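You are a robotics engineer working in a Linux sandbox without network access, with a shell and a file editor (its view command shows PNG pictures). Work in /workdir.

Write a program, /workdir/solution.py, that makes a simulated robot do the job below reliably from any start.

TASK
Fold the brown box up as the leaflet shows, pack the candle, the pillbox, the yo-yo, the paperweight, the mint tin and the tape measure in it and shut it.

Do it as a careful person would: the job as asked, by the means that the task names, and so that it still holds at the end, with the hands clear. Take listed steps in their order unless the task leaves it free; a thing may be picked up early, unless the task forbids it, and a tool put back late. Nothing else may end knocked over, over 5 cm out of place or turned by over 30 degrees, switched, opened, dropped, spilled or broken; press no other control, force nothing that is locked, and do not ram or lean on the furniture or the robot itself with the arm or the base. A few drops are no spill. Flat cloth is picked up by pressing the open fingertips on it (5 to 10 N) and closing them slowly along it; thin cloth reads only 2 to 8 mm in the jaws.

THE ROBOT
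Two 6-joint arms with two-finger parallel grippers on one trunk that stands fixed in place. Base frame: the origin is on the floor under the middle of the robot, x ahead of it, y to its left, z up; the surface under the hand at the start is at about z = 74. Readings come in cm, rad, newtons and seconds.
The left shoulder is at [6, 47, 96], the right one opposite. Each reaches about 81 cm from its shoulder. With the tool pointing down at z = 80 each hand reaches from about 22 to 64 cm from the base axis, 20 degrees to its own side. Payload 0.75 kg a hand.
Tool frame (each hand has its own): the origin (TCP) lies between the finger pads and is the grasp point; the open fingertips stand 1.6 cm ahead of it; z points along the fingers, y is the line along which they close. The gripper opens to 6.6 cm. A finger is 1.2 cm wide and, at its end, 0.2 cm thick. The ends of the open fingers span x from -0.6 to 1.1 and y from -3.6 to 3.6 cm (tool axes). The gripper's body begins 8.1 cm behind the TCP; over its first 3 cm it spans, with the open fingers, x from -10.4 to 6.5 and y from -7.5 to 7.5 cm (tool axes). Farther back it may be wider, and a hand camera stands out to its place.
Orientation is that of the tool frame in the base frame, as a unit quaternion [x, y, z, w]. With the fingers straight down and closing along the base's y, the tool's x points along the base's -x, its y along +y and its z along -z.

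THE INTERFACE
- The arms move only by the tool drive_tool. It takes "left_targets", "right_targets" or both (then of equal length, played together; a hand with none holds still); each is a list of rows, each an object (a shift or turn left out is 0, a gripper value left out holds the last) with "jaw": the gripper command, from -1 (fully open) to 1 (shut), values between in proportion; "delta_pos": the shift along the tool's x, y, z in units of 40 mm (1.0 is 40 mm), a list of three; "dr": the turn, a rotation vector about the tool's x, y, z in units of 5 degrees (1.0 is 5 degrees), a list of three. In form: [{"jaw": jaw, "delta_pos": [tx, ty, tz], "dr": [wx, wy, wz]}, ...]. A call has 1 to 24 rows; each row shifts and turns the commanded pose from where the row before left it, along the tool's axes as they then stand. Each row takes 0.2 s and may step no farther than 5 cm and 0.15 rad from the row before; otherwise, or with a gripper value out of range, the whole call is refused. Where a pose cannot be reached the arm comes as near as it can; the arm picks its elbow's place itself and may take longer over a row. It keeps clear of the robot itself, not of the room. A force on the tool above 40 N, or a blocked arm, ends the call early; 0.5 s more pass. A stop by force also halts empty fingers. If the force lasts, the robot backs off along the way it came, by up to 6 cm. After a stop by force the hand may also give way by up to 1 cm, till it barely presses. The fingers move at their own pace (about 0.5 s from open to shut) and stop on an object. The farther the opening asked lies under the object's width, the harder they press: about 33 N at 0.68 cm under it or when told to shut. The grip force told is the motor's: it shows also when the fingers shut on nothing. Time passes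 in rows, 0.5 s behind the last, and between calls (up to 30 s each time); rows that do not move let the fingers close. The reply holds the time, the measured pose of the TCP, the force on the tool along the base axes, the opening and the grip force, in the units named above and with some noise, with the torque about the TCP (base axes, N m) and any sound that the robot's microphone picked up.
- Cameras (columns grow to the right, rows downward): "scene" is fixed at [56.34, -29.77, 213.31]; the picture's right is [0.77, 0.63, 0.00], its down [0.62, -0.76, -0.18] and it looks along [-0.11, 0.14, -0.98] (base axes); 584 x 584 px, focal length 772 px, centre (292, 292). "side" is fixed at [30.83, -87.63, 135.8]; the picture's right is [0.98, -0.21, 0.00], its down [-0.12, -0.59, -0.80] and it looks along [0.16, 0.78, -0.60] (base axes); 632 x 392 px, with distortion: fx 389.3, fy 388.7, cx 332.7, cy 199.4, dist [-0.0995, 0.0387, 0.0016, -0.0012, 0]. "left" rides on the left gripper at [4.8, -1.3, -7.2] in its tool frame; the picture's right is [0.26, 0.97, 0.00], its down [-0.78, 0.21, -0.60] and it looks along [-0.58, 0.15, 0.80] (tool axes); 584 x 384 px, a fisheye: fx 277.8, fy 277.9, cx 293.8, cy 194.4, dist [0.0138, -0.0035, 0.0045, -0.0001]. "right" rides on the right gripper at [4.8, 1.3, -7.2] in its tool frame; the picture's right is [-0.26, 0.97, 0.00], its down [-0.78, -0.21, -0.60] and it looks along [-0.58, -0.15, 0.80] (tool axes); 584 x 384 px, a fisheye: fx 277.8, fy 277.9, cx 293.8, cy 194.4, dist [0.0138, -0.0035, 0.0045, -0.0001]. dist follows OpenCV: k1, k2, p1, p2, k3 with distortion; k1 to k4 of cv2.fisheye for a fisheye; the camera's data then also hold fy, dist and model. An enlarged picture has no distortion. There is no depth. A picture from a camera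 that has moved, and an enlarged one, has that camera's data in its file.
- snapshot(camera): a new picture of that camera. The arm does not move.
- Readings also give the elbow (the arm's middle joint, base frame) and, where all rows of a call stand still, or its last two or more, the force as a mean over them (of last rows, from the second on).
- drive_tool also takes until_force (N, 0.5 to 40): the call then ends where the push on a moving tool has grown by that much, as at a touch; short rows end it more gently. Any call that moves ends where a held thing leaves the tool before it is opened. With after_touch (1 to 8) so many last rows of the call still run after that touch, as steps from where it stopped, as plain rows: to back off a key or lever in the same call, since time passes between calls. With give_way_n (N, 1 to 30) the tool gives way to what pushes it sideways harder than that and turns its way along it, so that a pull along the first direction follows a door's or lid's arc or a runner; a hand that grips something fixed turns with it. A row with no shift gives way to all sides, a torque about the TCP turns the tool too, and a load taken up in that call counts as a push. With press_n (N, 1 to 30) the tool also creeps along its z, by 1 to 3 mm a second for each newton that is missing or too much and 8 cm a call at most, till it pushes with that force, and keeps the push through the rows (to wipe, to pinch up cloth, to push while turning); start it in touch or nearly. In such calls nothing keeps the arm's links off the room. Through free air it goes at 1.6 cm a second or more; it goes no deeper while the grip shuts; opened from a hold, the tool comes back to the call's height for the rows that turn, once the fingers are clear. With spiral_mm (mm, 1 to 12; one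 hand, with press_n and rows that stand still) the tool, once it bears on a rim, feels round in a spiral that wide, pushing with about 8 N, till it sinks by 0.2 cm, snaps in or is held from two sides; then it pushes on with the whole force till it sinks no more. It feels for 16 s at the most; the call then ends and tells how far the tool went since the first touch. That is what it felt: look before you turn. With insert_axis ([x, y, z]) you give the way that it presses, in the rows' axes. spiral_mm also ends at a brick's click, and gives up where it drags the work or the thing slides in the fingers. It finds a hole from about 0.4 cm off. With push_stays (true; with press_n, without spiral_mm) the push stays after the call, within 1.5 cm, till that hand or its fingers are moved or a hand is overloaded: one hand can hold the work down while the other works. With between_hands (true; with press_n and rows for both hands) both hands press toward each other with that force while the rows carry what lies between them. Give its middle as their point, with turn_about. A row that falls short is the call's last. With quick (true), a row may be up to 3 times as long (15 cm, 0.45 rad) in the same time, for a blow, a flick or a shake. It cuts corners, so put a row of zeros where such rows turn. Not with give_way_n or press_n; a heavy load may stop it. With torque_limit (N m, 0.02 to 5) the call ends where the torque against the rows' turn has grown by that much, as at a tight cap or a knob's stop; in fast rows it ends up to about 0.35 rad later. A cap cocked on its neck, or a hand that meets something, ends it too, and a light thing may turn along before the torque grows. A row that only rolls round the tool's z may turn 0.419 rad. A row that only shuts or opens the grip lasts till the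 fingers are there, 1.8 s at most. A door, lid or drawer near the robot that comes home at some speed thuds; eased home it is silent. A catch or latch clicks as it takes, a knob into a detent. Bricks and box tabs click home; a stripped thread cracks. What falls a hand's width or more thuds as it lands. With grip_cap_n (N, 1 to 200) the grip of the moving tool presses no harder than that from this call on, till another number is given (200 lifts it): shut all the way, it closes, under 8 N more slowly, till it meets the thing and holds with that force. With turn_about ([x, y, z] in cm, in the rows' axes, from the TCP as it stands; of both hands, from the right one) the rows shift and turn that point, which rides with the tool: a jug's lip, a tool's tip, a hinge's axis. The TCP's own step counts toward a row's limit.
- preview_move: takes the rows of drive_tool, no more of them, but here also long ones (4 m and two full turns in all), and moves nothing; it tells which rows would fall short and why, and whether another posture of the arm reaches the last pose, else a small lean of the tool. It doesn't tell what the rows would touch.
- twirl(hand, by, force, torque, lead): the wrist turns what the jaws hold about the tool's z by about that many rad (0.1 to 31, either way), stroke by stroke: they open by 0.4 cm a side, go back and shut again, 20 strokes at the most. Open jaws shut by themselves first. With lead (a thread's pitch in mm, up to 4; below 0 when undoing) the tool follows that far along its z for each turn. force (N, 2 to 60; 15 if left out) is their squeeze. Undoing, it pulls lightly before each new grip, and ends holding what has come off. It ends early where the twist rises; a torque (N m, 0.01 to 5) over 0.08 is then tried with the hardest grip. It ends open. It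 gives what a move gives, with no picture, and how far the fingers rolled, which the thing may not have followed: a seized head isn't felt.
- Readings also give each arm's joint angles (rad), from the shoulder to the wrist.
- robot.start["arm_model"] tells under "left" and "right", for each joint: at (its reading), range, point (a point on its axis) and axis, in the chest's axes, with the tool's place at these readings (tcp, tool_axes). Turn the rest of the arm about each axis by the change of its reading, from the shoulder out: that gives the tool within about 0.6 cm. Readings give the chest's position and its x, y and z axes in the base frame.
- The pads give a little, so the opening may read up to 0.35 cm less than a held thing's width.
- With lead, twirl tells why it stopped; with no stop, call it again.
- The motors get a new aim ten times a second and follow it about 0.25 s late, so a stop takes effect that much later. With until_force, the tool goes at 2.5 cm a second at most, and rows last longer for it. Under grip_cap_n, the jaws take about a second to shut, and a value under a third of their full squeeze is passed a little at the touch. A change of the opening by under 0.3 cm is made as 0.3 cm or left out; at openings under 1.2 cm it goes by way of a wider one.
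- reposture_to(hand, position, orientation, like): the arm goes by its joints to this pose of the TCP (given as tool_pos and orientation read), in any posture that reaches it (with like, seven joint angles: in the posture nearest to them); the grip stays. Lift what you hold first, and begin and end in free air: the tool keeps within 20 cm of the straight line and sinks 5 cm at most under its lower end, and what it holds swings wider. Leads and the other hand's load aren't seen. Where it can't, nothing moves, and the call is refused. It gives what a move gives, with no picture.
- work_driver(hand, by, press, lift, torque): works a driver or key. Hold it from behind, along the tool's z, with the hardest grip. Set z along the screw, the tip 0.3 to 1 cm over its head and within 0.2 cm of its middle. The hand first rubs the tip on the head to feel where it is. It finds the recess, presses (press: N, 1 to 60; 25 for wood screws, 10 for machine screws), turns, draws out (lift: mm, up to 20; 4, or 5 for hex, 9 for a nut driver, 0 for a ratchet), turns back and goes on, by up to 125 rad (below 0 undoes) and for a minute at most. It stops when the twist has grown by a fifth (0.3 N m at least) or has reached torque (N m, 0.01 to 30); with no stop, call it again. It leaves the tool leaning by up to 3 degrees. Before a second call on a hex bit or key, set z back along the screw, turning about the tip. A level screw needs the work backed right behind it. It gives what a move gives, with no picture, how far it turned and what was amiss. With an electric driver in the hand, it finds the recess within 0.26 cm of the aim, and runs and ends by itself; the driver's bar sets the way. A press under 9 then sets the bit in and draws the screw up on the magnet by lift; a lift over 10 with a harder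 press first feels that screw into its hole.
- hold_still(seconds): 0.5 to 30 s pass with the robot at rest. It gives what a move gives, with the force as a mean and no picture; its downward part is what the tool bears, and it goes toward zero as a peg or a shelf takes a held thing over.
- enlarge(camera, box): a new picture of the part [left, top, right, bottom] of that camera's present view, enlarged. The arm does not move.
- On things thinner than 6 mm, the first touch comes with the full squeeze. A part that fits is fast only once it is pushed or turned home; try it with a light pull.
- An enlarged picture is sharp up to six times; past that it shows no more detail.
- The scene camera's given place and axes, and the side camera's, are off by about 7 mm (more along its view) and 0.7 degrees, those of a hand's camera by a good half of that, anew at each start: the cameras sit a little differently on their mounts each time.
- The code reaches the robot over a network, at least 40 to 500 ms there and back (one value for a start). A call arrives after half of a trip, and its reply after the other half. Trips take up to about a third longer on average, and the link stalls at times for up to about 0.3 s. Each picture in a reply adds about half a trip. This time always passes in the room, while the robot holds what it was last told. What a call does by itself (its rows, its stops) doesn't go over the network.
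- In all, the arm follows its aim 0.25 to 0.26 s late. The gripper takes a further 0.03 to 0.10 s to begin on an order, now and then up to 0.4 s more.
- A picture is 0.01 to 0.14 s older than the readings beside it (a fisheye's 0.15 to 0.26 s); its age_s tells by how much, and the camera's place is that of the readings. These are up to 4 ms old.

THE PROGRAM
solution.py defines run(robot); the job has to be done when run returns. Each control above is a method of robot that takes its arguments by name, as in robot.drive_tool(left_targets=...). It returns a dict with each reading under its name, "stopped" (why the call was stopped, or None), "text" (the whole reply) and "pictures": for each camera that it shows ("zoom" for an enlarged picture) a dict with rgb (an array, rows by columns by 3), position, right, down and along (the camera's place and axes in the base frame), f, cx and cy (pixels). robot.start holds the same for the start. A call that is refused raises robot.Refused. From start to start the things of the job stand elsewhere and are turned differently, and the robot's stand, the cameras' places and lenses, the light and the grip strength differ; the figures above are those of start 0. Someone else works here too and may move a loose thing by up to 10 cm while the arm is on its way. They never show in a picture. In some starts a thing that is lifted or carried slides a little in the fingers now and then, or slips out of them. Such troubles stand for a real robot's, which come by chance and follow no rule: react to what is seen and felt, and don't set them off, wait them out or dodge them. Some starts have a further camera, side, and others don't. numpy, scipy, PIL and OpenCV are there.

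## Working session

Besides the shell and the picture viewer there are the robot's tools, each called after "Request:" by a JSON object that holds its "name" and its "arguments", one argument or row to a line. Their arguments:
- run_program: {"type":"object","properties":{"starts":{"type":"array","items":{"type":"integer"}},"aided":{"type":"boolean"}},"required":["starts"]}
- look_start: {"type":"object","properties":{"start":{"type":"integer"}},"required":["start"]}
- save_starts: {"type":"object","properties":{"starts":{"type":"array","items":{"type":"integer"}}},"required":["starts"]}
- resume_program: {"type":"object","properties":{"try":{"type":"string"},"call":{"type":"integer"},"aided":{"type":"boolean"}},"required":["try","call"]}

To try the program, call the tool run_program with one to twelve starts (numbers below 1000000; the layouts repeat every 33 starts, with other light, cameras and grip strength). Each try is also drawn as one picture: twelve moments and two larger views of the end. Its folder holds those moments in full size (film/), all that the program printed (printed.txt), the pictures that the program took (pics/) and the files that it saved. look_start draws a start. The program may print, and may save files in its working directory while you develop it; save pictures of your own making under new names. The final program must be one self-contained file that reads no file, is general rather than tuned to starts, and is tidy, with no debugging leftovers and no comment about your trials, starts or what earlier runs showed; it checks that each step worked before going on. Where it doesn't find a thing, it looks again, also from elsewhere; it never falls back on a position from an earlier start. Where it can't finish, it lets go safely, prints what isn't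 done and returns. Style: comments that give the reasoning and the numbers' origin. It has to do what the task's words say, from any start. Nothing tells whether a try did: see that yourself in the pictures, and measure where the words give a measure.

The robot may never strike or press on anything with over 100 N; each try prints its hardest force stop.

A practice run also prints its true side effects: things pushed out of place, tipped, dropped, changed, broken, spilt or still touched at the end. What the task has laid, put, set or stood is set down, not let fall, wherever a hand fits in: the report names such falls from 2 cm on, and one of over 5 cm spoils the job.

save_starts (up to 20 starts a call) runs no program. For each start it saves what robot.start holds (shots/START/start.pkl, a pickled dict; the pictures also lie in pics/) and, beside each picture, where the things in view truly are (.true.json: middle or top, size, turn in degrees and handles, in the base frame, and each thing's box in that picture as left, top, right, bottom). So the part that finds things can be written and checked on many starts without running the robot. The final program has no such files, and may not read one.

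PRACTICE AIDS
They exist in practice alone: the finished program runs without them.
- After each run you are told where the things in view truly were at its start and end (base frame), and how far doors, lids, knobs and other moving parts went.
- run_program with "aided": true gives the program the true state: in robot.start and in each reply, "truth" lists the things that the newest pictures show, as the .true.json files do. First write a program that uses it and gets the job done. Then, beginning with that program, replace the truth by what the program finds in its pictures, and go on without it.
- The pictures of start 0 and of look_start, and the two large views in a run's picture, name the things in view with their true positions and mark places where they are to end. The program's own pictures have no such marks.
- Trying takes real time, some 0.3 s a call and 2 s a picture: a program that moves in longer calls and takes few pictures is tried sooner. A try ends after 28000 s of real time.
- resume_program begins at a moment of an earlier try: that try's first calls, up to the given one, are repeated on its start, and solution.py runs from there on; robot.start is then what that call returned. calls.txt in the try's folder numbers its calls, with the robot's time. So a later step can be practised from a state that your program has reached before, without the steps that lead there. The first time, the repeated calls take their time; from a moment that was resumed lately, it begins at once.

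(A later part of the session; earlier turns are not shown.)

```bash
cd /workdir; cat s/a_geo.py s/b_arms.py
```

```text
"""Fold a roll-end mailer box from its flat blank, pack six things in it and shut it.

Lengths are in cm, forces in N, angles in degrees unless they are joint angles or named as radians.

The job follows the leaflet: side walls, ears, front wall, inner wall into its slots, lid wings and tuck,
back wall; then the things go in and the lid is shut. Every step runs in a loop of look, check, act, so a
step that did not take, or a thing that was moved, is simply met again from what the pictures show.

Two facts shape all the folding. The creases are stiffer than the blank is heavy, so a flap only folds
while something holds the card beside its crease. And a crease springs back to about 0.55 of the angle it
was bent to, less 5 degrees, so a flap that has to stand upright is first bent nearly double.
"""
import copy
import re
from typing import NamedTuple, Optional

import cv2
import numpy as np
from scipy.optimize import least_squares
from scipy.spatial.transform import Rotation

# ------------------------------------------------------------------------------------------------ geometry

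X, Y, UP = np.eye(3)
TABLE = 74.0    # height of the table top in the base frame
TIP = 1.75      # from the TCP to where the fingertips bear on a surface
WIDE = 6.6      # the gripper's full opening


def vec(*values):
    return np.array(values, float)


def unit(v):
    return v / np.linalg.norm(v, axis=-1, keepdims=True)


def sin(degrees):
    return np.sin(np.radians(degrees))


def cos(degrees):
    return np.cos(np.radians(degrees))


def spin(rotation_vector):
    return Rotation.from_rotvec(rotation_vector).as_matrix()


def rotation_vector(matrix):
    return Rotation.from_matrix(matrix).as_rotvec()


def turn(axis, degrees):
    """Rotation matrix, or a stack of them for an array of angles."""
    return spin(np.multiply.outer(np.radians(degrees), axis))


class Pose(NamedTuple):
    """Place and axes of the tool, with the opening to ask for there (None keeps the last)."""
    p: np.ndarray
    R: np.ndarray
    opening: Optional[float] = None

    def shifted(self, by):
        return self._replace(p=self.p + by)

    def turned(self, rotation, about):
        return self._replace(p=about + rotation @ (self.p - about), R=rotation @ self.R)

    def pitched(self, degrees, about):
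        """Leant about the closing line, which leaves the pads' planes as they are."""
        return self.turned(turn(self.R[:, 1], degrees), about)

    def opened(self, opening):
        return self._replace(opening=opening)

    @property
    def tips(self):
        """The point midway between the fingertips."""
        return self.p + self.R[:, 2] * TIP


def hand_at(tips, along, across, opening=None):
    """The pose whose fingers point `along`, close along `across` and end either side of `tips`."""
    return Pose(tips - along * TIP, np.c_[np.cross(across, along), across, along], opening)


def straddle(tip, out, roll, width, sign, opening=None):
    """One fingertip on `tip`, the other `width` away in the direction `out` raised by `roll`.

    `sign` picks between the two hand orientations that do this."""
    across = out * cos(roll) + UP * sin(roll)
    return hand_at(tip + across * width / 2, out * sin(roll) - UP * cos(roll), sign * across, opening)


def straddle_outer(tip, out, roll, width, sign, opening=None):
    """As `straddle`, but `tip` is the place of the outer fingertip."""
    return straddle(tip - (out * cos(roll) + UP * sin(roll)) * width, out, roll, width, sign, opening)


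# ----------------------------------------------------------------------------------------------- arm model
# Link lengths and joint ranges are those of robot.start["arm_model"]; the arms mirror each other.

SIDE = {"right": 1, "left": -1}
UPPER_ARM, FOREARM, HAND = vec(6, 0, 30), 30.0, 19.97
JOINT_RANGE = np.array([[-3.05, 3.05], [-1.81, 1.22], [0.04, 3.1], [-3.05, 3.05], [-1.83, 2.19],
                        [-3.05, 3.05]])
# Radians that each joint yields per N m; the drives are soft enough to press by aiming past a surface.
SOFTNESS = vec(6, 2.5, 2.5, 10, 14, 40) / 1000
# Radians that each joint hangs below its aim when the upper arm, the forearm or the hand stands out level.
DROOP = np.array([[0, 0, 0], [12.7, 12.3, 1.75], [0, 4.8, 0.7], [0, 0, 4.6], [0, 0, 4.6], [0, 0, 0]]) / 1000
# Radians by which friction leaves each joint short of its aim; the shoulder's share grows with its load.
DEAD_BAND, DEAD_BAND_PER_SAG = vec(2.2, 3, 6.5, 1.9, 3.4, 2.6) / 1000, vec(0, 0.54, 0, 0, 0, 0)
# Points on the hand's outline in tool axes: fingers, finger rail, hand camera and the larger camera housing.
HAND_OUTLINE = np.array([(x, s * y, z) for s in (1, -1) for x, y, z in (
    (0.3, 3.5, 1.6), (0, 4.8, -1.4), (0, 5.4, -2.8), (0, 6, -4.4), (2.5, 7.5, -7.3), (-2.5, 7.5, -7.3),
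    (6.2, 2, -6.6), (-10.7, 2.5, -9))])


def shoulder(hand):
    return vec(6, -47 * SIDE[hand], 96)


def linkage(hand, q):
    """Tool place and axes at these joint angles, with a point on each joint's axis and its direction."""
    mirror = SIDE[hand]
    p, R, points, axes = shoulder(hand), np.eye(3), [], []
    links = (0 * UP, UPPER_ARM, FOREARM * UP, 0 * UP, 0 * UP, HAND * UP)
    for angle, axis, link in zip(q, (mirror * UP, Y, Y, mirror * UP, Y, mirror * UP), links):
        points.append(p)
        axes.append(R @ axis)
        R = R @ spin(axis * angle)
        p = p + R @ link
    return p, R, np.array(points), np.array(axes)


def forward(hand, q):
    return Pose(*linkage(hand, q)[:2])


def inverse(hand, p, R):
    """Elbow-up joint angles for one pose or for arrays of poses; NaN where the arm is too short."""
    wrist = p - R[..., 2] * HAND - shoulder(hand)
    out = np.hypot(wrist[..., 0], wrist[..., 1])
    upper, kink = np.linalg.norm(UPPER_ARM), np.arctan2(UPPER_ARM[0], UPPER_ARM[2])
    with np.errstate(invalid="ignore"):
        elbow = np.arccos((out ** 2 + wrist[..., 2] ** 2 - upper ** 2 - FOREARM ** 2) / (2 * upper * FOREARM))
    heading = np.arctan2(wrist[..., 1], wrist[..., 0])
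    lift = np.arctan2(out, wrist[..., 2]) - np.arctan2(FOREARM * np.sin(elbow), upper + FOREARM * np.cos(elbow))
    ch, sh, cp, sp = np.cos(heading), np.sin(heading), np.cos(lift + elbow), np.sin(lift + elbow)
    forearm = np.stack([np.stack([ch * cp, sh * cp, -sp], -1), np.stack([-sh, ch, 0 * ch], -1),
                        np.stack([ch * sp, sh * sp, cp], -1)], -2)
    M, mirror = forearm @ R, SIDE[hand]
    return np.stack([mirror * heading, lift - kink, elbow + kink, mirror * np.arctan2(M[..., 1, 2], M[..., 0, 2]),
                     np.arccos(np.clip(M[..., 2, 2], -1, 1)),
                     mirror * np.arctan2(M[..., 2, 1], -M[..., 2, 0])], -1)


def body_of(hand, q, opening=WIDE):
    """Balls, as rows of centre and radius, that cover the arm and its hand."""
    p, R, points, _ = linkage(hand, q)
    links = [(*(a + (b - a) * k), 6.0) for a, b in ((points[1], points[2]), (points[2], points[4]))
             for k in np.linspace(0, 1, 7)]
    fingers = [(0.3, s * (opening / 2 + 0.27 * k), TIP - k, 0.9 + 0.3 * k) for s in (1, -1)
               for k in (0, 1, 2.2, 3.6, 5.2)]
    balls = np.array(fingers + [(0, 5, -9, 4), (0, -5, -9, 4), (0, 0, -13, 7), (-7.5, 0, -12, 5), (5, 0, -8, 2.5)])
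    return np.r_[links, np.c_[p + balls[:, :3] @ R.T, balls[:, 3]]]


def hidden_by(balls, eye, points):
    """Which of the points the balls hide from the eye."""
    centres, radii = balls[:, :3] - eye, balls[:, 3]
    squares = (centres ** 2).sum(1)
    along = unit(points - eye) @ centres.T
    return ((along > 0) & (squares - along ** 2 < radii ** 2) & (squares > (radii + 2) ** 2)).any(-1)


def outline_of(p, R):
    return p[..., None, :] + HAND_OUTLINE @ np.swapaxes(R, -1, -2)


def ease(hand, p, R):
    """How much room, roughly in cm, the arm has to spare at these poses; below 0 it cannot work there.

    It keeps off the stretched elbow, the straight wrist, the joints' ends (the shoulder needs some travel
    left to press with) and the robot's own platform, which the robot refuses to come nearer than x = 18."""
    q = inverse(hand, p, R)
    stretch = 60.0 - np.linalg.norm(p - R[..., 2] * HAND - shoulder(hand), axis=-1)
    body = outline_of(p, R)
    platform = (body[..., 0] - np.where(body[..., 2] < 86, 18.5, 15.5)).min(-1)
    joints = np.minimum.reduce([(1.16 - q[..., 1]) * 25, (q[..., 4] - 0.27) * 12, (2.1 - q[..., 4]) * 12,
                                (2.9 - abs(q[..., 3])) * 12, (2.95 - abs(q[..., 5])) * 12])
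    return np.fmin(np.minimum(stretch, platform), joints)


def reaches(hand, poses, spare=0.0):
    return ease(hand, np.array([k.p for k in poses]), np.array([k.R for k in poses])).min() >= spare


def eased(hand, pose, about=None, spare=0.0):
    """The pose leant toward the shoulder, about the fingertips, just as far as it takes to reach it."""
    axis = unit(np.cross(pose.p - shoulder(hand), UP))
    leant = [pose.turned(turn(axis, k), pose.tips if about is None else about) for k in range(45)]
    room = ease(hand, np.array([k.p for k in leant]), np.array([k.R for k in leant]))
    return leant[np.argmax(np.minimum(room, spare))]


def sag_of(hand, q):
    """How far the arm's own weight turns each joint from its aim."""
    _, R, points, axes = linkage(hand, q)
    return np.cross(axes, DROOP @ unit(np.array([points[2] - points[1], points[4] - points[2], R[:, 2]]))) @ -UP


# -------------------------------------------------------------------------------------------------- motion

class Snag(Exception):
    """A move ended early; the step backs off, looks and tries again."""


class Unfinished(Exception):
    """A step cannot be done."""


class Rig:
    """The robot, its newest readings and its two arms."""

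    def __init__(self, robot):
        self.robot, self.reply, self.clicks = robot, robot.start, 0
        self.right, self.left = Arm(self, "right"), Arm(self, "left")
        self.arms = (self.right, self.left)

    def call(self, control, **arguments):
        self.reply = {**self.reply, **getattr(self.robot, control)(**arguments)}      # pictures come without readings
        for line in re.findall(r"heard:.*", self.reply["text"]):
            self.clicks += line.count("click")
        return self.reply

    def picture(self, camera, part=None):
        if part is None:
            picture = self.call("snapshot", camera=camera)["pictures"][camera]
        else:
            picture = self.call("enlarge", camera=camera, box=[int(k) for k in part])["pictures"]["zoom"]
        return Camera(picture, self.bodies())

    def bodies(self):
        return np.concatenate([arm.body() for arm in self.arms])


class Arm:
    """Moves a hand to true poses: it allows for the joints' zero errors, their friction and the wanted push."""

    def __init__(self, rig, hand):
        self.rig, self.hand = rig, hand
        self.zero = np.zeros(6)         # true joint angles less their readings
        self.mount = np.zeros(6)        # error of the hand camera's given place and axes
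        self.way = np.zeros(6)          # side of its dead band that each joint stands on, -1 to 1
        self.trim = np.zeros(3)         # shift of the aim that the last goal turned out to need
        self.push = np.zeros(3)         # force to exert, base axes
        self.opening, self.cap, self.cap_sent = WIDE, 200, 200
        self.sent = self.command()      # the commanded pose, from which rows count
        self.goal, self.aimed = self.pose(), self.joints()
        self.in_step = True             # whether `sent` is known to be what the robot holds

    def read(self, name):
        return self.rig.reply[f"{self.hand}_{name}"]

    def reading(self):
        return Pose(vec(*self.read("tool_pos")), Rotation.from_quat(self.read("orientation")).as_matrix())

    def joints(self):
        return vec(*self.read("joint angles"))[[0, 1, 3, 4, 5, 6]]      # the third reading is no real joint

    def pose(self):
        """The true pose; the tool reading adds the digits that the rounded joint readings lack."""
        q = self.joints()
        return forward(self.hand, q + self.zero).shifted(self.reading().p - forward(self.hand, q).p)

    def command(self):
        """The commanded pose, as the readings betray it: the hand hangs below it, 0.13 cm less for each newton."""
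        here = self.reading()
        q = inverse(self.hand, here.p, here.R)
        return forward(self.hand, q - sag_of(self.hand, q)).shifted(-0.13 * self.read("ft_force")[2] * UP)

    def body(self):
        return body_of(self.hand, self.joints() + self.zero, self.read("width"))

    def solve(self, pose):
        q = inverse(self.hand, pose.p, pose.R)
        if np.isnan(q).any():
            raise Snag(f"a pose is out of the {self.hand} arm's reach")
        return q

    def aim(self, pose):
        """The pose to command so that the hand comes to `pose` and pushes as asked."""
        q = self.solve(pose.shifted(self.trim))
        self.way = np.clip(self.way + (q - self.aimed) / 0.0012, -1, 1)
        p, _, points, axes = linkage(self.hand, q)
        give = SOFTNESS * (np.cross(axes, p - points) @ self.push) / 100
        # While pressing, the shoulder's dead band must stay taken up toward the push, or the push is lost.
        self.way[1] = np.clip(self.way[1] + give[1] / 0.003, -1, 1)
        sag = sag_of(self.hand, q)
        friction = (DEAD_BAND + DEAD_BAND_PER_SAG * abs(sag)) * self.way
        self.goal, self.aimed = pose.opened(None), q
        return forward(self.hand, q - self.zero - sag + friction + give)

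    def rows_to(self, pose, quick):
        aim = self.aim(pose)
        if pose.opening is not None:
            self.opening = pose.opening
        shift, twist = aim.p - self.sent.p, rotation_vector(self.sent.R.T @ aim.R)
        count = int(max(np.linalg.norm(shift) / 4.8, np.linalg.norm(twist) / 0.148) / (3 if quick else 1)) + 1
        rows = [{"jaw": float(np.clip(1 - 2 * self.opening / WIDE, -1, 1)),
                 "delta_pos": list((self.sent.R @ spin(twist * k / count)).T @ shift / count / 4),
                 "dr": list(np.degrees(twist) / count / 5)} for k in range(count)]
        self.sent = aim
        return rows

    def follow(self, poses, quick=False, carrying=False):
        """Pass through the poses, about one to a row."""
        poses = list(poses)
        for pose in poses:
            self.solve(pose.shifted(self.trim))
        while poses:
            rows, owners = [], []
            while poses and len(rows) < 20:
                more = self.rows_to(poses[0], quick)
                rows += more
                owners += [poses.pop(0)] * len(more)
            for first in range(0, len(rows), 24):
                row = self.send(rows[first:first + 24], quick, carrying)
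                if row is not None:
                    poses = owners[first + row:] + poses
                    self.aimed = self.joints() + self.zero
                    break

    def send(self, rows, quick, carrying):
        """Run the rows. Returns the row to go on from if a harmless stop broke them off."""
        options = {"quick": True} if quick else {}
        if self.cap != self.cap_sent:
            options["grip_cap_n"] = self.cap_sent = self.cap
        reply = self.rig.call("drive_tool", **{f"{self.hand}_targets": rows}, **options)
        if not reply["stopped"]:
            if "out of reach" in reply["text"]:
                self.in_step = False
                raise Snag(f"the {self.hand} hand fell short")
            return None
        # Any stop sets the command of both hands to where they stand, and so ends their pushes.
        for arm in self.rig.arms:
            arm.sent = arm.command()
        if "left the tool" in reply["stopped"] and not carrying:
            # A flap that slides out of a pinch is part of folding it.
            for arm in self.rig.arms:
                if arm is not self and arm.push.any():
                    arm.stay()
            return int(re.search(r"row (\d+)", reply["stopped"])[1]) - 1
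        for arm in self.rig.arms:
            arm.stand()
        raise Snag(re.split(r"[;(]", reply["stopped"].split(": ", 1)[-1])[0].strip())

    def stand(self):
        """Take the present pose as the goal."""
        self.goal, self.aimed = self.pose(), self.joints() + self.zero
        self.push, self.trim = np.zeros(3), np.zeros(3)

    def straight(self, *stops, step=3.0, start=None):
        """Poses on straight lines through the stops."""
        poses, last = [], start or self.goal
        for stop in stops:
            shift, twist = stop.p - last.p, rotation_vector(last.R.T @ stop.R)
            count = int(max(np.linalg.norm(shift) / step, np.linalg.norm(twist) / min(0.11, step / 20))) + 1
            poses += [Pose(last.p + shift * k, last.R @ spin(twist * k), stop.opening)
                      for k in np.arange(1, count + 1) / count]
            last = stop
        return poses

    def line(self, *stops, step=3.0, carrying=False):
        self.follow(self.straight(*stops, step=step), carrying=carrying)

    def travel(self, pose, height=9.0, carrying=False):
        """Go up till the fingertips are `height` over the table, across by the joints, and down to `pose`."""
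        def lifted(k):
            return eased(self.hand, k.shifted(UP * max(0.0, TABLE + height - k.tips[2])), spare=-0.25)

        start, end = lifted(self.goal), lifted(pose)
        self.trim = self.trim / 2
        a, b = self.solve(start), self.solve(end)
        pace = 0.6 if carrying else 1.0
        count = int(max(abs(b - a)[:3].sum() / 0.1, abs(b - a)[3:].max() / 0.3) / pace) + 1
        across = [forward(self.hand, a + (b - a) * k / count).opened(pose.opening) for k in range(1, count + 1)]
        # Quick rows cut corners unless a still row stands in each; the last lets the arm come to rest.
        rise = self.straight(start) + [start] if np.linalg.norm(start.p - self.goal.p) > 0.3 else []
        drop = [end] + self.straight(pose, start=end) if np.linalg.norm(end.p - pose.p) > 0.3 else []
        self.follow(rise + across + drop + [pose], quick=True, carrying=carrying)

    def stay(self, rows=1):
        self.follow([self.goal] * rows)

    def settle(self, within=0.1, tries=3):
        """Close the gap that friction leaves between goal and pose."""
        for _ in range(tries):
            gap = self.goal.p - self.pose().p
            if np.linalg.norm(gap) <= within:
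                return
            self.trim = np.clip(self.trim + 0.8 * gap, -0.7, 0.7)       # a larger gap is a contact, not friction
            self.stay()

    def bear(self, reading):
        """Press down till the force reads so much; about 10 N of that is the shoulder's friction."""
        self.push = -UP * max(reading - 14, 4)
        self.stay(2)
        for _ in range(4):
            if self.pose().p[2] < self.goal.p[2] - 0.9:
                raise Snag("the fingertips found nothing to press on")
            missing = reading - self.read("ft_force")[2]
            if missing < 2.5:
                return
            self.push = self.push - UP * min(missing, 13) * 0.9
            self.stay(2)

    def unload(self):
        """End the push before the hand moves on, or it would drag the card along."""
        if self.push.any():
            self.push = np.zeros(3)
            self.stay(2)

    def grip(self, opening, cap=200):
        self.opening, self.cap = opening, cap
        self.stay(2)
        return self.read("width")

    def back_off(self):
        """Let go and draw the fingers out along their own length, from wherever a move ended."""
        self.stand()
        here = self.pose()
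        if here.tips[2] < TABLE + 8:
            self.grip(min(self.read("width") + 1.5, WIDE))
            out = here.shifted(-3 * here.R[:, 2])
            self.line(eased(self.hand, out), eased(self.hand, out.shifted(7 * UP)))
        if not self.in_step:
            # A row that fell short leaves the command unknown; a move by the joints sets it to the reading.
            here = self.reading()
            self.rig.call("reposture_to", hand=self.hand, position=list(here.p + UP),
                          orientation=list(Rotation.from_matrix(here.R).as_quat()), like=self.read("joint angles"))
            self.sent, self.in_step = self.command(), True
            self.stand()
```

```bash
cd /workdir; cat s/c_box.py s/d_cam.py
```

```text
# ----------------------------------------------------------------------------------------------- box model
# Box frame: origin under the middle of the floor, Y toward the front wall, X toward the "far" side (the box
# is worked with its front to the robot's left). Outlines are measured on the flat blank.

CARD = 0.3                          # thickness; every hinge lies in the middle of it
HALF_WIDTH, HALF_DEPTH = 10.15, 8.65
WALL, ROLL_TOP, INNER_WALL, BACK_WALL, LID = 4.51, 0.67, 4.29, 4.57, 16.28     # hinge to hinge or edge
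RIM = 4.8                           # height of the rolled front wall
ENDS = {"far": 1, "near": -1}


class Panel(NamedTuple):
    parent: Optional[str]
    hinge: np.ndarray       # middle of the crease, on the flat blank
    out: np.ndarray         # direction from the crease to the free edge, on the flat blank
    outline: list           # counter-clockwise


def mirrored(points):
    return [(-x, y) for x, y in points[::-1]]


def blank_panels():
    def panel(parent, x, y, out, outline):
        return Panel(parent, vec(x, y, CARD / 2), out, outline)

    def across(parent, y, out, half):
        return panel(parent, 0, y, out, half + mirrored(half))

    panels = {
        "floor": across(None, 0, Y, [(10.15, -8.65), (10.15, 8.65)]),
        "front wall": across("floor", 8.65, Y, [(10.2, 8.65), (10.33, 9.25), (10.33, 13.16)]),
        "wall top": across("front wall", 13.16, Y, [(9.92, 13.16), (9.92, 13.83)]),
        "inner wall": across("wall top", 13.83, Y, [(9.92, 13.83), (9.62, 18.12), (7.37, 18.12), (7.18, 18.43),
                                                    (4.08, 18.43), (3.88, 18.12)]),
        "back wall": across("floor", -8.65, -Y, [(10.19, -13.22), (10.19, -8.65)]),
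        "lid": across("back wall", -13.22, -Y, [(9.66, -29.5), (9.66, -13.22)]),
        "tuck": across("lid", -29.5, -Y, [(8.08, -33.24), (9.28, -29.5)]),
    }
    for end, s in ENDS.items():
        flip = list if s > 0 else mirrored
        side = f"{end} side"
        panels[side] = panel("floor", 10.15 * s, 0, s * X, flip([(10.15, -8.3), (14.7, -8.3), (14.7, 8.3),
                                                                 (10.15, 8.3)]))
        panels[f"{end} front ear"] = panel(side, 12.5 * s, 8.3, Y, flip([
            (10.52, 8.3), (14.51, 8.3), (14.51, 12.2), (13.52, 14.17), (10.52, 14.17)]))
        panels[f"{end} back ear"] = panel(side, 12.5 * s, -8.3, -Y, flip([
            (10.52, -8.3), (10.52, -13.63), (13.52, -13.63), (14.51, -11.62), (14.51, -8.3)]))
        panels[f"{end} wing"] = panel("lid", 9.66 * s, -22.5, s * X, flip([
            (9.66, -13.8), (9.66, -28.95), (13.45, -27.45), (13.45, -17.93), (12.47, -16.05), (11.52, -14.78),
            (10.61, -14.08)]))
    return panels


PANELS = blank_panels()
NAMES = list(PANELS)
HINGES = NAMES[1:]
CELL, CORNER = 0.04, vec(-16, -35)      # grain and origin of the blank's raster


def blank_raster():
    """Which panel each point of the flat blank belongs to; -1 beside it."""
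    raster = np.full((1400, 800), -1, np.int16)
    for k, panel in enumerate(PANELS.values()):
        corners = ((np.array(panel.outline) - CORNER) / CELL - 0.5) * 16
        cv2.fillPoly(raster, [np.round(corners).astype(np.int32)], k, shift=4)
    return raster


RASTER = blank_raster()


def panel_under(xy):
    cells = np.clip((xy - CORNER) / CELL, 0, [799, 1399]).astype(int)
    return RASTER[cells[..., 1], cells[..., 0]]


def edge_samples(spacing=0.45):
    """Points along all cut edges and creases: panel, place, outward normal and the crease's hinge or 0."""
    samples = []
    for k, panel in enumerate(PANELS.values()):
        corners = np.array(panel.outline, float)
        for a, b in zip(corners, np.roll(corners, -1, 0)):
            length = np.linalg.norm(b - a)
            count, normal = int((length - 0.3) / spacing), vec(b[1] - a[1], a[0] - b[0]) / length
            for share in (np.arange(count) + 0.5) / max(count, 1):
                place = a + (b - a) * (0.15 + share * (length - 0.3)) / length
                beyond = panel_under(place + 0.08 * normal)
                if beyond < 0 or NAMES[beyond] == panel.parent or PANELS[NAMES[beyond]].parent == NAMES[k]:
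                    samples.append((k, (*place, CARD / 2), (*normal, 0), max(k, beyond) * (beyond >= 0)))
    return [np.array(column) for column in zip(*samples)]


EDGE_PANEL, EDGE_PLACE, EDGE_NORMAL, EDGE_HINGE = edge_samples()
# The rolled front wall holds itself, its ears and the sides square.
ROLLED = {"front wall": 90, "wall top": 85, "inner wall": 95, "far side": 90, "near side": 90,
          "far front ear": 90, "near front ear": 90}


class Box:
    """Where the box stands and how far each crease is folded."""

    def __init__(self, origin, yaw, angles=None):
        self.origin, self.yaw = vec(*origin), float(yaw)
        self.angles = dict(angles or dict.fromkeys(HINGES, 0.0))

    def moved(self, origin, yaw):
        return Box(origin, yaw, self.angles)

    def put(self, pose):
        return self.moved(pose.p, np.degrees(np.arctan2(pose.R[1, 0], pose.R[0, 0])))

    def folded(self, angles):
        return Box(self.origin, self.yaw, {**self.angles, **angles})

    @property
    def R(self):
        return turn(UP, self.yaw)

    def point(self, local):
        return self.origin + local @ self.R.T

    def local(self, point):
        return (point - self.origin) @ self.R

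    def world(self, pose):
        return Pose(self.point(pose.p), self.R @ pose.R, pose.opening)

    def frames(self):
        """For each panel the rotation and shift that take the flat blank's points to the base frame."""
        frames = {"floor": (self.R, self.origin)}
        for name in HINGES:
            panel = PANELS[name]
            R, t = frames[panel.parent]
            fold = turn(np.cross(panel.out, UP), self.angles[name])
            frames[name] = (R @ fold, t + R @ (panel.hinge - fold @ panel.hinge))
        return [np.array(column) for column in zip(*(frames[name] for name in NAMES))]

    def edges(self):
        R, t = self.frames()
        return np.einsum("nij,nj->ni", R[EDGE_PANEL], EDGE_PLACE) + t[EDGE_PANEL]

    def lines(self):
        """Every edge sample on the inner and then on the outer face, and the edge's direction there."""
        R = self.frames()[0][EDGE_PANEL]
        middle, out, face = self.edges(), np.einsum("nij,nj->ni", R, EDGE_NORMAL), R[..., 2]
        # The inner faces of a folded crease meet short of the hinge.
        short = np.tan(np.radians(np.clip(self.edge_angles(), 0, 120) / 2))
        inner = middle + (face - out * short[:, None]) * CARD / 2
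        return np.r_[inner, middle - face * CARD / 2], np.tile(np.cross(out, face), (2, 1))

    def edge_angles(self):
        return vec(0, *(self.angles[name] for name in HINGES))[EDGE_HINGE]

    @property
    def rolled(self):
        return all(self.angles[name] == angle for name, angle in ROLLED.items())

    def loose_hinges(self):
        """The creases that are bent and free to swing."""
        return [name for name in HINGES if self.angles[name] > 4 and not (self.rolled and name in ROLLED)]

    def cast(self, eye, rays):
        """How far each ray goes till it meets card, and the panel that it meets (-1: none)."""
        depth, met = np.full(rays.shape[:-1], np.inf), np.full(rays.shape[:-1], -1)
        for k, (R, t) in enumerate(zip(*self.frames())):
            start, along = (eye - t) @ R, rays @ R
            for face in (0.0, CARD / 2, CARD):
                reach = (face - start[2]) / (along[..., 2] + 1e-12)
                hit = (reach > 0) & (reach < depth) & (panel_under(start[:2] + reach[..., None] * along[..., :2]) == k)
                depth[hit], met[hit] = reach[hit], k
        return depth, met

    def front_profile(self):
        """Joints of the front wall's strip as (y, z) from its hinge, and the direction of each piece."""
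        slopes = np.cumsum([self.angles[name] for name in ("front wall", "wall top", "inner wall")])
        pieces = np.c_[cos(slopes), sin(slopes)] * vec(WALL, ROLL_TOP, INNER_WALL)[:, None]
        return np.cumsum(pieces, 0), slopes


# ------------------------------------------------------------------------------------------------- cameras

class Camera:
    """A picture with the lens and the pose of the camera that took it."""

    def __init__(self, picture, bodies):
        self.image, self.bodies = np.asarray(picture["rgb"], np.float32), bodies
        smooth = blur(self.image, 0.8)
        self.features = np.dstack([warmth(smooth), lightness(smooth)])
        self.p = vec(*picture["position"])
        u, _, v = np.linalg.svd(np.c_[picture["right"], picture["down"], picture["along"]])
        self.R = u @ v
        self.focal = vec(picture["f"], picture.get("fy", picture["f"]))
        self.centre = vec(picture["cx"], picture["cy"]) - 0.5       # pixel centres lie at whole numbers
        self.fisheye = picture.get("model") == "fisheye"
        self.dist = vec(*picture.get("dist", [0] * 5))
        self.size = vec(*self.image.shape[1::-1])

    def placed(self, p, R):
        other = copy.copy(self)
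        other.p, other.R = p, R
        return other

    def misses(self, points):
        """Which points lie outside the picture or behind the robot."""
        return ~self.shows(self.project(points)) | hidden_by(self.bodies, self.p, points)

    def widening(self, angle):
        return 1 + np.polyval(self.dist[3::-1], angle ** 2) * angle ** 2

    def project(self, points):
        v = (points - self.p) @ self.R
        if self.fisheye:
            off_axis = np.hypot(v[..., :1], v[..., 1:2]) + 1e-9
            angle = np.arctan2(off_axis, v[..., 2:])
            return v[..., :2] / off_axis * angle * self.widening(angle) * self.focal + self.centre
        return v[..., :2] / np.maximum(v[..., 2:], 1e-3) * self.focal + self.centre

    def rays(self, pixels):
        v = (pixels - self.centre) / self.focal
        if not self.fisheye:
            return unit(np.concatenate([v, np.ones_like(v[..., :1])], -1)) @ self.R.T
        angle = radius = np.linalg.norm(v, axis=-1, keepdims=True) + 1e-9
        for _ in range(4):
            angle = radius / self.widening(angle)
        return np.concatenate([v / radius * np.sin(angle), np.cos(angle)], -1) @ self.R.T

    def shows(self, pixels, border=3):
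        return ((pixels > border) & (pixels < self.size - 1 - border)).all(-1)

    def frame_round(self, points, spare=12):
        """The square part of the picture that holds these points."""
        pixels = self.project(points)
        low, high = pixels.min(0) - spare, pixels.max(0) + spare
        half = min(max((high - low).max(), self.size[0] / 6), self.size.min()) / 2
        middle = np.clip((low + high) / 2, half, self.size - half)
        return np.r_[middle - half, middle + half]


def sample(image, pixels, outside=0.0):
    """Bilinear samples at an array of pixel places of two or more dimensions."""
    return cv2.remap(image, pixels[..., 0].astype(np.float32), pixels[..., 1].astype(np.float32),
                     cv2.INTER_LINEAR, borderMode=cv2.BORDER_CONSTANT, borderValue=(outside,) * 3)


def blur(image, sigma):
    return cv2.GaussianBlur(image, (0, 0), sigma)


def disc(radius):
    return cv2.getStructuringElement(cv2.MORPH_ELLIPSE, (2 * radius + 1,) * 2)


def morph(mask, operation, radius):
    return cv2.morphologyEx(mask.astype(np.uint8), operation, disc(radius)) > 0


def warmth(image):
    """Red against blue, free of brightness: about 0.6 on card, 0 on the table and the robot, below on blue."""
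    return np.log((image[..., 0] + 8) / (image[..., 2] + 8))


def lightness(image):
    return np.log(image.mean(-1) + 8)


class Grid:
    """A level raster in the base frame; its rows run along y and its columns along x."""

    def __init__(self, low, high, cell):
        self.low, self.cell = vec(*low), cell
        self.xy = np.stack(np.meshgrid(*(np.arange(a, b, cell) for a, b in zip(low, high))), -1)

    def points(self, z):
        return np.concatenate([self.xy, np.full_like(self.xy[..., :1], z)], -1)

    def cells(self, points):
        return (points[..., :2] - self.low) / self.cell

    def look_up(self, values, points):
        cells = np.clip(np.round(self.cells(points)), 0, vec(*self.xy.shape[1::-1]) - 1).astype(int)
        return values[cells[..., 1], cells[..., 0]]

    def view(self, camera, z):
        """The picture as seen from straight above, true for whatever lies at height z."""
        points = self.points(z)
        pixels = camera.project(points)
        pixels_per_cell = self.cell * camera.focal[0] / np.linalg.norm(points.mean((0, 1)) - camera.p)
        return sample(blur(camera.image, max(0.4 * pixels_per_cell, 0.5)), pixels)

    def distance_to(self, mask):
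        """Signed distance in cm, negative inside the mask."""
        def outside(k):
            return cv2.distanceTransform((~k).astype(np.uint8), cv2.DIST_L2, 5)

        return np.clip((outside(mask) - outside(~mask)) * self.cell, -50, 50)
```

```bash
cd /workdir; cat s/e_fit.py s/f_room.py
```

```text
# ------------------------------------------------------------------------------- fitting the box to pictures

class Lines:
    """The lines of the box that a camera should see, and how strongly its picture shows them."""

    def __init__(self, camera, box, panels=None):
        points, along = box.lines()
        wanted = np.tile((EDGE_HINGE == 0) | (box.edge_angles() > 25), 2)
        if panels is not None:
            wanted &= np.tile(np.isin(EDGE_PANEL, panels), 2)
        index = np.flatnonzero(wanted & ~camera.misses(points))
        sight = points[index] - camera.p
        index = index[box.cast(camera.p, unit(sight))[0] > np.linalg.norm(sight, axis=1) - 0.1]
        pixels = camera.project(points[index])
        tangent = unit(camera.project(points[index] + 0.02 * along[index]) - pixels + 1e-9)
        normal = tangent[:, ::-1] * (1, -1)
        # Card on one side only makes an outline, known by its colour; any other line is a change of shade.
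        card = box.cast(camera.p, camera.rays(pixels[:, None] + normal[:, None] * vec(-2.5, -0.4, 0.4, 2.5)[:, None]))[1] >= 0
        polarity = card[:, 1].astype(int) - card[:, 2]
        keep = np.where(polarity == 0, card[:, 0] & card[:, 3], card[:, 0] != card[:, 3])
        self.camera, self.index, self.polarity = camera, index[keep], polarity[keep]
        self.pixels, self.tangent, self.normal = pixels[keep], tangent[keep], normal[keep]
        self.panel = EDGE_PANEL[self.index % len(EDGE_PANEL)]

    def strength(self, radius):
        """Offsets across the lines, and at each of them the step in the picture; 1 is a clear edge."""
        offsets = np.arange(-radius - 1.5, radius + 1.6, 0.5)
        if not len(self.index):
            return offsets[3:-3], np.zeros((0, len(offsets) - 6))
        across = self.pixels[:, None] + self.normal[:, None] * offsets[:, None]
        profile = np.mean([sample(self.camera.features, across + k * self.tangent[:, None], np.nan)
                           for k in (-1.5, 0, 1.5)], 0)
        step = np.nan_to_num(profile[:, :-6] - profile[:, 6:])
        polarity = self.polarity[:, None]
        return offsets[3:-3], np.where(polarity, polarity * step[..., 0] / 0.3, abs(step[..., 1]) / 0.25)

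    def nearest(self, radius):
        """For each line the offset of the nearest clear edge, and whether there is one."""
        offsets, strength = self.strength(radius)
        best = (np.minimum(strength, 0.8) * np.exp(-0.5 * (offsets / radius) ** 2) + 0.1 * strength).argmax(1)
        peak = strength[np.arange(len(best)), best]
        weights = np.clip(strength - peak[:, None] / 2, 0, None) * (abs(offsets - offsets[best][:, None]) <= 2)
        return (weights * offsets).sum(1) / (weights.sum(1) + 1e-9), peak > 0.35

    def support(self, radius=1.5):
        """How well each line is borne out, from 0 to 1."""
        return np.clip(self.strength(radius)[1].max(1), 0, 1)

    def score(self):
        """Lines that lie on edges count for the shape, the more the closer; the others count against it."""
        offsets, strength = self.strength(3)
        close = (np.clip(strength, 0, 1) * np.exp(-0.5 * (offsets / 2.5) ** 2)).max(1) + 0.1 * np.tanh(strength[:, 6])
        return ((close - 0.4) * np.where(self.polarity, 1.0, 0.4)).sum()


class Fit(NamedTuple):
    box: Box
    camera: Camera
    count: int              # outline samples in view
    share: float            # of them, those that the picture bears out
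    certainty: np.ndarray   # inverse covariance of the camera's shift and turn


def fit_edges(camera, box, radii, box_play=(0, 0), camera_play=(0, 0)):
    """Adjust box and camera till the model's lines lie on the picture's edges.

    Edges are sought within each of `radii` pixels in turn. A play is how far place (cm) and turn (degrees)
    may be off; 0 holds them fixed."""
    play = np.r_[[camera_play[0]] * 3, [np.radians(camera_play[1])] * 3, [box_play[0]] * 2, box_play[1]]
    free = np.flatnonzero(play)

    def state(x):
        return (camera.placed(camera.p + x[:3], spin(x[3:6]) @ camera.R),
                box.moved(box.origin + vec(*x[6:8], 0), box.yaw + x[8]))

    def across(x, lines):
        seen_by, shape = state(x)
        return (seen_by.project(shape.lines()[0][lines.index]) * lines.normal).sum(1)

    x, certainty = np.zeros(len(play)), np.eye(len(free))
    for radius in radii:
        lines = Lines(*state(x))
        offset, found = lines.nearest(radius)
        trust = found * np.where(lines.polarity, 1.0, 0.5 if radius < 5 else 0.0)
        here = across(x, lines)
        slope = np.array([across(x + 0.001 * k, lines) - here for k in np.diag(play)[free]]).T / 0.001
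        step, spread = np.zeros(len(free)), max(0.5, radius / 5)
        for _ in range(4):
            # Neighbouring samples err alike, so about six of them count as one.
            weight = trust / (spread ** 2 + (slope @ step - offset) ** 2) / 6
            certainty = slope.T @ (slope * weight[:, None]) + np.eye(len(free))
            step = np.linalg.solve(certainty, slope.T @ (weight * offset) - x[free] / play[free])
        x[free] += step * play[free]
    lines = Lines(*state(x))
    borne = lines.support(1.0)[lines.polarity != 0] > 0.45
    return Fit(*state(x)[::-1], len(borne), borne.sum() / max(len(borne), 1),
               (certainty / np.outer(play[free], play[free]))[:6, :6])


def carried_by(hinge):
    """The panels that turn with this hinge."""
    family = [hinge]
    for name in HINGES:
        if PANELS[name].parent in family:
            family.append(name)
    return [NAMES.index(name) for name in family]


def likeliest(cameras, shapes, hinge):
    """Of several shapes that differ in what a hinge carries, the one whose lines the pictures show best."""
    return max(shapes, key=lambda shape: sum(Lines(camera, shape, carried_by(hinge)).score() for camera in cameras))


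def shapes_of(box, hinge):
    """The shapes to choose from when a hinge may stand anywhere."""
    if hinge == "front wall":
        # The strip bends at its top crease first, and at the inner one when that is square. Unless it is
        # rolled round the ears, it springs well back from upright.
        return [box.folded({hinge: wall, "wall top": min(bend, 88), "inner wall": max(bend - 88, 0)})
                for wall in range(0, 73, 6) for bend in range(0, 133, 12)] + [box.folded(ROLLED)]
    if hinge == "back wall":
        return [box.folded({hinge: wall, "lid": lid}) for wall in range(0, 94, 3)
                for lid in range(0, 94, 6) if lid < wall + 10]
    return [box.folded({hinge: angle}) for angle in range(0, 112, 3)]


def place_box(scene, box):
    """The box's place in a scene picture, given about how it is folded and turned."""
    return fit_edges(scene, find_box(scene, box, np.arange(-12, 13, 3))[0], (14, 9, 6, 4, 3), box_play=(1.5, 3))


def read_box(scene, slant, box, hinges):
    """The box's place and folds, starting from what they were; `hinges` may have changed a lot.

    From above, a flap that lies flat looks like one that is raised by 25 degrees; the hand camera's slanting
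    view tells them apart."""
    def cameras():
        return scene, fit_edges(slant, box, (6, 4, 3), camera_play=(0.25, 0.5)).camera

    box = place_box(scene, box).box
    for hinge in hinges:
        box = likeliest(cameras(), shapes_of(box, hinge), hinge)
    box = fit_edges(scene, box, (4, 3, 2), box_play=(0.5, 1)).box
    both = cameras()
    for changes in ((0, 4, -4, 8, -8, 12, -12), (0, 1.5, -1.5)):    # a crease's friction lets it rest so far apart
        for hinge in box.loose_hinges():
            box = likeliest(both, [box.folded({hinge: box.angles[hinge] + k}) for k in changes], hinge)
    return fit_edges(scene, box, (3, 2, 2), box_play=(0.5, 1))


# --------------------------------------------------------------------------------------------- calibration

class Sighting(NamedTuple):
    """A hand camera's pose as the readings give it, and as found from the blank's outline."""
    hand: str
    q: np.ndarray
    given: Pose
    found: Pose
    weight: np.ndarray


def true_camera(hand, q, given, zero, mount):
    read, true = forward(hand, q), forward(hand, q + zero)
    return Pose(true.p + true.R @ (read.R.T @ (given.p - read.p) + mount[:3]),
                true.R @ spin(mount[3:]) @ read.R.T @ given.R)


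def sighting_of(hand, q, given, fit):
    # The gears' backlash adds about 0.06 cm and 0.004 rad to what the picture leaves open.
    covariance = np.linalg.inv(fit.certainty) + np.diag([0.06 ** 2] * 3 + [0.004 ** 2] * 3)
    return Sighting(hand, q, given, Pose(fit.camera.p, fit.camera.R), np.linalg.cholesky(np.linalg.inv(covariance)).T)


def calibrate(arms, sightings, pivot):
    """Find the joints' zero errors and the cameras' mounts that explain the sightings.

    The blank's place is known from the scene camera only, so all that was found from it may be off by a shift
    and a turn on the table; the function that puts this right is returned."""
    # How far each may be off: arm joints, wrist joints, the mount's place and turn; then that shift and turn.
    play = np.r_[np.tile(np.repeat([0.015, 0.04, 0.6, 0.01], 3), 2), 2, 2, 2]
    first = {arm.hand: 12 * k for k, arm in enumerate(arms)}

    def put_right(pose, x):
        return pose.turned(turn(UP, x[26]), pivot).shifted(vec(*x[24:26], 0))

    def errors(scaled):
        x, gaps = scaled * play, [scaled]
        for seen in sightings:
            model = true_camera(seen.hand, seen.q, seen.given, *x[first[seen.hand]:][:12].reshape(2, 6))
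            found = put_right(seen.found, x)
            gaps.append(seen.weight @ np.r_[model.p - found.p, rotation_vector(model.R @ found.R.T)])
        return np.concatenate(gaps)

    guess = np.r_[np.ravel([(arm.zero, arm.mount) for arm in arms]), 0, 0, 0]
    best = least_squares(errors, guess / play, loss="soft_l1", f_scale=2, ftol=1e-3).x * play
    for arm in arms:
        arm.zero, arm.mount = best[first[arm.hand]:][:12].reshape(2, 6)
        arm.stand()
    return lambda pose: put_right(pose, best)


# ------------------------------------------------------------------------------------------ the table's map

CARD_WARMTH = 0.46      # how much warmer card is than the grey table, under any light
BOARD_TOP, THING_TOP, BASKET_TOP = 0.9, 3.6, 10.0       # heights over the table


def neutral_of(view, seen):
    """Warmth and lightness of the table, the commonest bright and colourless surface in a view."""
    warm, light = warmth(view)[seen], lightness(view)[seen]
    plain = (abs(warm) < 0.25) & (light > np.percentile(light, 35))
    counts, edges = np.histogram(warm[plain], 25, (-0.25, 0.25))
    common = plain & (abs(warm - edges[counts.argmax()] - 0.01) < 0.03)
    return np.median(warm[common]), np.median(light[common])


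def find_box(camera, box, turns):
    """Slide the box's silhouette over the card-coloured parts of the table, turned by each of `turns`."""
    grid = Grid((0, -90), (90, 45), 0.5)
    view, seen = grid.view(camera, TABLE), ~camera.misses(grid.points(TABLE))
    neutral, table_light = neutral_of(view, seen)
    card = np.clip((warmth(view) - neutral) / CARD_WARMTH * 2 - 1, -1, 1)
    card[~seen | ((card < 0) & (lightness(view) < table_light - 0.7))] = 0      # the robot hides what lies there
    patch = Grid(box.origin[:2] - 40, box.origin[:2] + 40.1, grid.cell)
    shape = box.cast(camera.p, unit(patch.points(TABLE) - camera.p))[1] >= 0
    rim = morph(shape, cv2.MORPH_DILATE, 4) & ~shape
    # The rim weighs as much as the shape, so a stretch of wooden floor scores nothing.
    template = (shape / shape.sum() - rim / rim.sum()).astype(np.float32)
    best = (-np.inf,)
    for angle in turns:
        turned = cv2.warpAffine(template, cv2.getRotationMatrix2D((80, 80), -float(angle), 1), (161, 161))
        score = cv2.filter2D(card.astype(np.float32), -1, turned, borderType=cv2.BORDER_CONSTANT)
        cell = np.unravel_index(score.argmax(), score.shape)
        best = max(best, (score[cell], *grid.xy[cell], angle))
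    score, x, y, angle = best
    return box.moved((x, y, TABLE), (box.yaw + angle + 180) % 360 - 180), score


def parts_of(mask):
    """The connected parts of a mask, largest first."""
    count, labels, stats, _ = cv2.connectedComponentsWithStats(mask.astype(np.uint8))
    return [labels == k for k in sorted(range(1, count), key=lambda k: -stats[k, cv2.CC_STAT_AREA])]


def filled(shape, corners):
    return cv2.fillPoly(np.zeros(shape, np.uint8), [np.round(corners).astype(np.int32)], 1) > 0


def points_of(mask):
    return cv2.findNonZero(mask.astype(np.uint8))


class Room:
    """Where the table ends and how high the things on it stand."""
    LEVELS = vec(0, 1.6, 4.2, 7, 10.6, 15, 20)

    def __init__(self, cameras, blank):
        """The pictures differ in where the arms stand; the brightest of them shows each spot."""
        grid = self.grid = Grid((5, -85), (90, 65), 0.4)
        views = np.array([grid.view(camera, TABLE) for camera in cameras])
        behind = np.array([camera.misses(grid.points(TABLE)) for camera in cameras])
        brightest = (np.array([blur(lightness(view), 2) for view in views]) - 9 * behind).argmax(0)
        view, seen = np.take_along_axis(views, brightest[None, ..., None], 0)[0], ~behind.all(0)
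        neutral, table_light = neutral_of(view, seen)
        warm, light = blur(warmth(view), 1) - neutral, lightness(view) - table_light
        on_blank = morph(panel_under(blank.local(grid.points(TABLE))[..., :2]) >= 0, cv2.MORPH_DILATE, 5)

        blue = parts_of(morph(seen & (warm < -0.25), cv2.MORPH_CLOSE, 1))
        if not blue:
            raise Unfinished("the board is not in view")
        board = filled(seen.shape, cv2.boxPoints(cv2.minAreaRect(points_of(blue[0]))))
        self.off_board = grid.distance_to(board)
        open_ground = morph(seen, cv2.MORPH_ERODE, 2) & ~on_blank & (self.off_board > 1.5)

        # The table's near edge is the line that best parts its grey from the wooden floor and the robot's stand.
        near = open_ground & (abs(grid.xy[..., 1]) < 45) & (grid.xy[..., 0] < 55)
        votes, lines = np.where((abs(warm) < 0.12) & (light > -0.45), 1, -1)[near], []
        for heading in range(-70, 71, 2):
            inward = vec(cos(heading), sin(heading))
            below, marks = np.histogram(grid.xy[near] @ inward, np.arange(0, 40, grid.cell), weights=votes)
            lines.append((np.cumsum(below).min() + votes[grid.xy[near] @ inward < 0].sum(),
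                          marks[np.cumsum(below).argmin() + 1], *inward))
        self.edge = vec(*min(lines)[1:])

        # Leaflet and baskets are cream-coloured, a little warmer than the table even where that is shaded.
        standing = open_ground & (abs(warm) > 0.055) & (self.support(grid.xy) > 2)
        self.height = np.select([self.off_board < -1.8, board], [THING_TOP, BOARD_TOP], 0.0)
        brown = morph(warm > 0.2, cv2.MORPH_OPEN, 2)
        for part in parts_of(morph(morph(standing, cv2.MORPH_OPEN, 1), cv2.MORPH_CLOSE, 2)):
            if part.sum() * grid.cell ** 2 > 25:
                part = filled(part.shape, cv2.convexHull(points_of(part)))
                if len(parts_of(part & brown)) > 4:
                    # The leaflet, known by its many drawings, leans back: it rises by 1.3 cm a cm at most.
                    self.height[part] = (1 + 1.3 * grid.cell * np.cumsum(part, axis=1))[part]
                else:
                    self.height[morph(part, cv2.MORPH_DILATE, 3)] = BASKET_TOP
        self.clear = np.array([grid.distance_to(self.height > max(level - 0.6, 0)) for level in self.LEVELS])

    def support(self, points):
        """How far inside the table's edge the points lie."""
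        return points[..., :2] @ self.edge[1:] - self.edge[0]

    def clearance(self, points):
        """Level distance from each point to the nearest thing that stands as high."""
        level = np.clip(np.searchsorted(self.LEVELS, points[..., 2] - TABLE, "right") - 1, 0, None)
        cells = np.clip(np.round(self.grid.cells(points)), 0, vec(*self.height.shape[::-1]) - 1).astype(int)
        return self.clear[level, cells[..., 1], cells[..., 0]]

    def ease(self, hand, p, R):
        return np.minimum(ease(hand, p, R), self.clearance(outline_of(p, R)).min(-1) - 0.8)


class Need(NamedTuple):
    """What a step asks of one arm: any one of the ways, each a few key poses in the box frame."""
    hand: str
    ways: dict


class Places:
    """Many places for the box, judged all at once."""

    def __init__(self, room, origins, yaws):
        self.room, self.origins, self.yaws = room, origins, yaws
        self.R = turn(UP, yaws)

    def points(self, local):
        return self.origins[:, None] + local @ np.swapaxes(self.R, 1, 2)

    def only(self, chosen):
        return Places(self.room, self.origins[chosen], self.yaws[chosen])

    def footing(self, box):
        """Room round the box; its floor and side walls have to lie on the table."""
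        clear = self.room.clearance(self.points(box.local(box.edges()[::4]))).min(1) - 0.6
        reach = HALF_WIDTH + (4.2 if box.angles["near side"] < 50 else 0)
        feet = [(-reach, 0, 0)] + [(-9, y, 0) for y in (-8, 8)] + [(-7, -26, 0)]
        return np.minimum(clear, self.room.support(self.points(np.array(feet))).min(1))

    def ease(self, hand, poses):
        p = self.points(np.array([pose.p for pose in poses]))
        return self.room.ease(hand, p, self.R[:, None] @ np.array([pose.R for pose in poses])).min(1)

    def suit(self, needs):
        worst = np.full(len(self.yaws), 9.0)
        for need in needs:
            worst = np.minimum(worst, np.max([self.ease(need.hand, poses) for poses in need.ways.values()], 0))
        return worst


def place_of(room, box):
    return Places(room, box.origin[None], vec(box.yaw))


def best_way(room, box, need):
    """The first way that has room enough, or else the roomiest."""
    here = place_of(room, box)
    return max(need.ways, key=lambda way: min(here.ease(need.hand, need.ways[way])[0], 0.5))


def better_place(room, box, needs, later, mover):
    """Where to move the box for `needs`, with an eye on `later`; None if it is as well off where it is."""
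    here = place_of(room, box)
    now = here.suit(needs)[0]
    if now >= 0:
        return None
    x, y, yaw = (k.ravel() for k in np.meshgrid(np.arange(26, 50.0), np.arange(-38, -4.0), np.arange(-60, 36, 4.0)))
    places = Places(room, np.c_[x, y, np.full_like(x, TABLE)], yaw)
    least = min(here.footing(box)[0], 0.3) - 0.3
    for share in (1, 0.75, 0.5, 0.25):      # the way there has to be as free as the place itself
        on_the_way = Places(room, box.origin + (places.origins - box.origin) * share,
                            box.yaw + (places.yaws - box.yaw) * share)
        places = places.only(on_the_way.footing(box) >= least)
        if not len(places.yaws):
            return None
    suit = np.minimum(places.suit(needs + [mover]), places.footing(box) + 1)
    trip = np.linalg.norm(places.origins - box.origin, axis=1) + abs(places.yaws - box.yaw) / 4
    best = np.argmax(np.minimum(suit, 1.5) + 0.3 * np.clip(places.suit(later), -4, 1) - 0.02 * trip)
    return box.moved(places.origins[best], places.yaws[best]) if suit[best] > now + 0.3 else None
```

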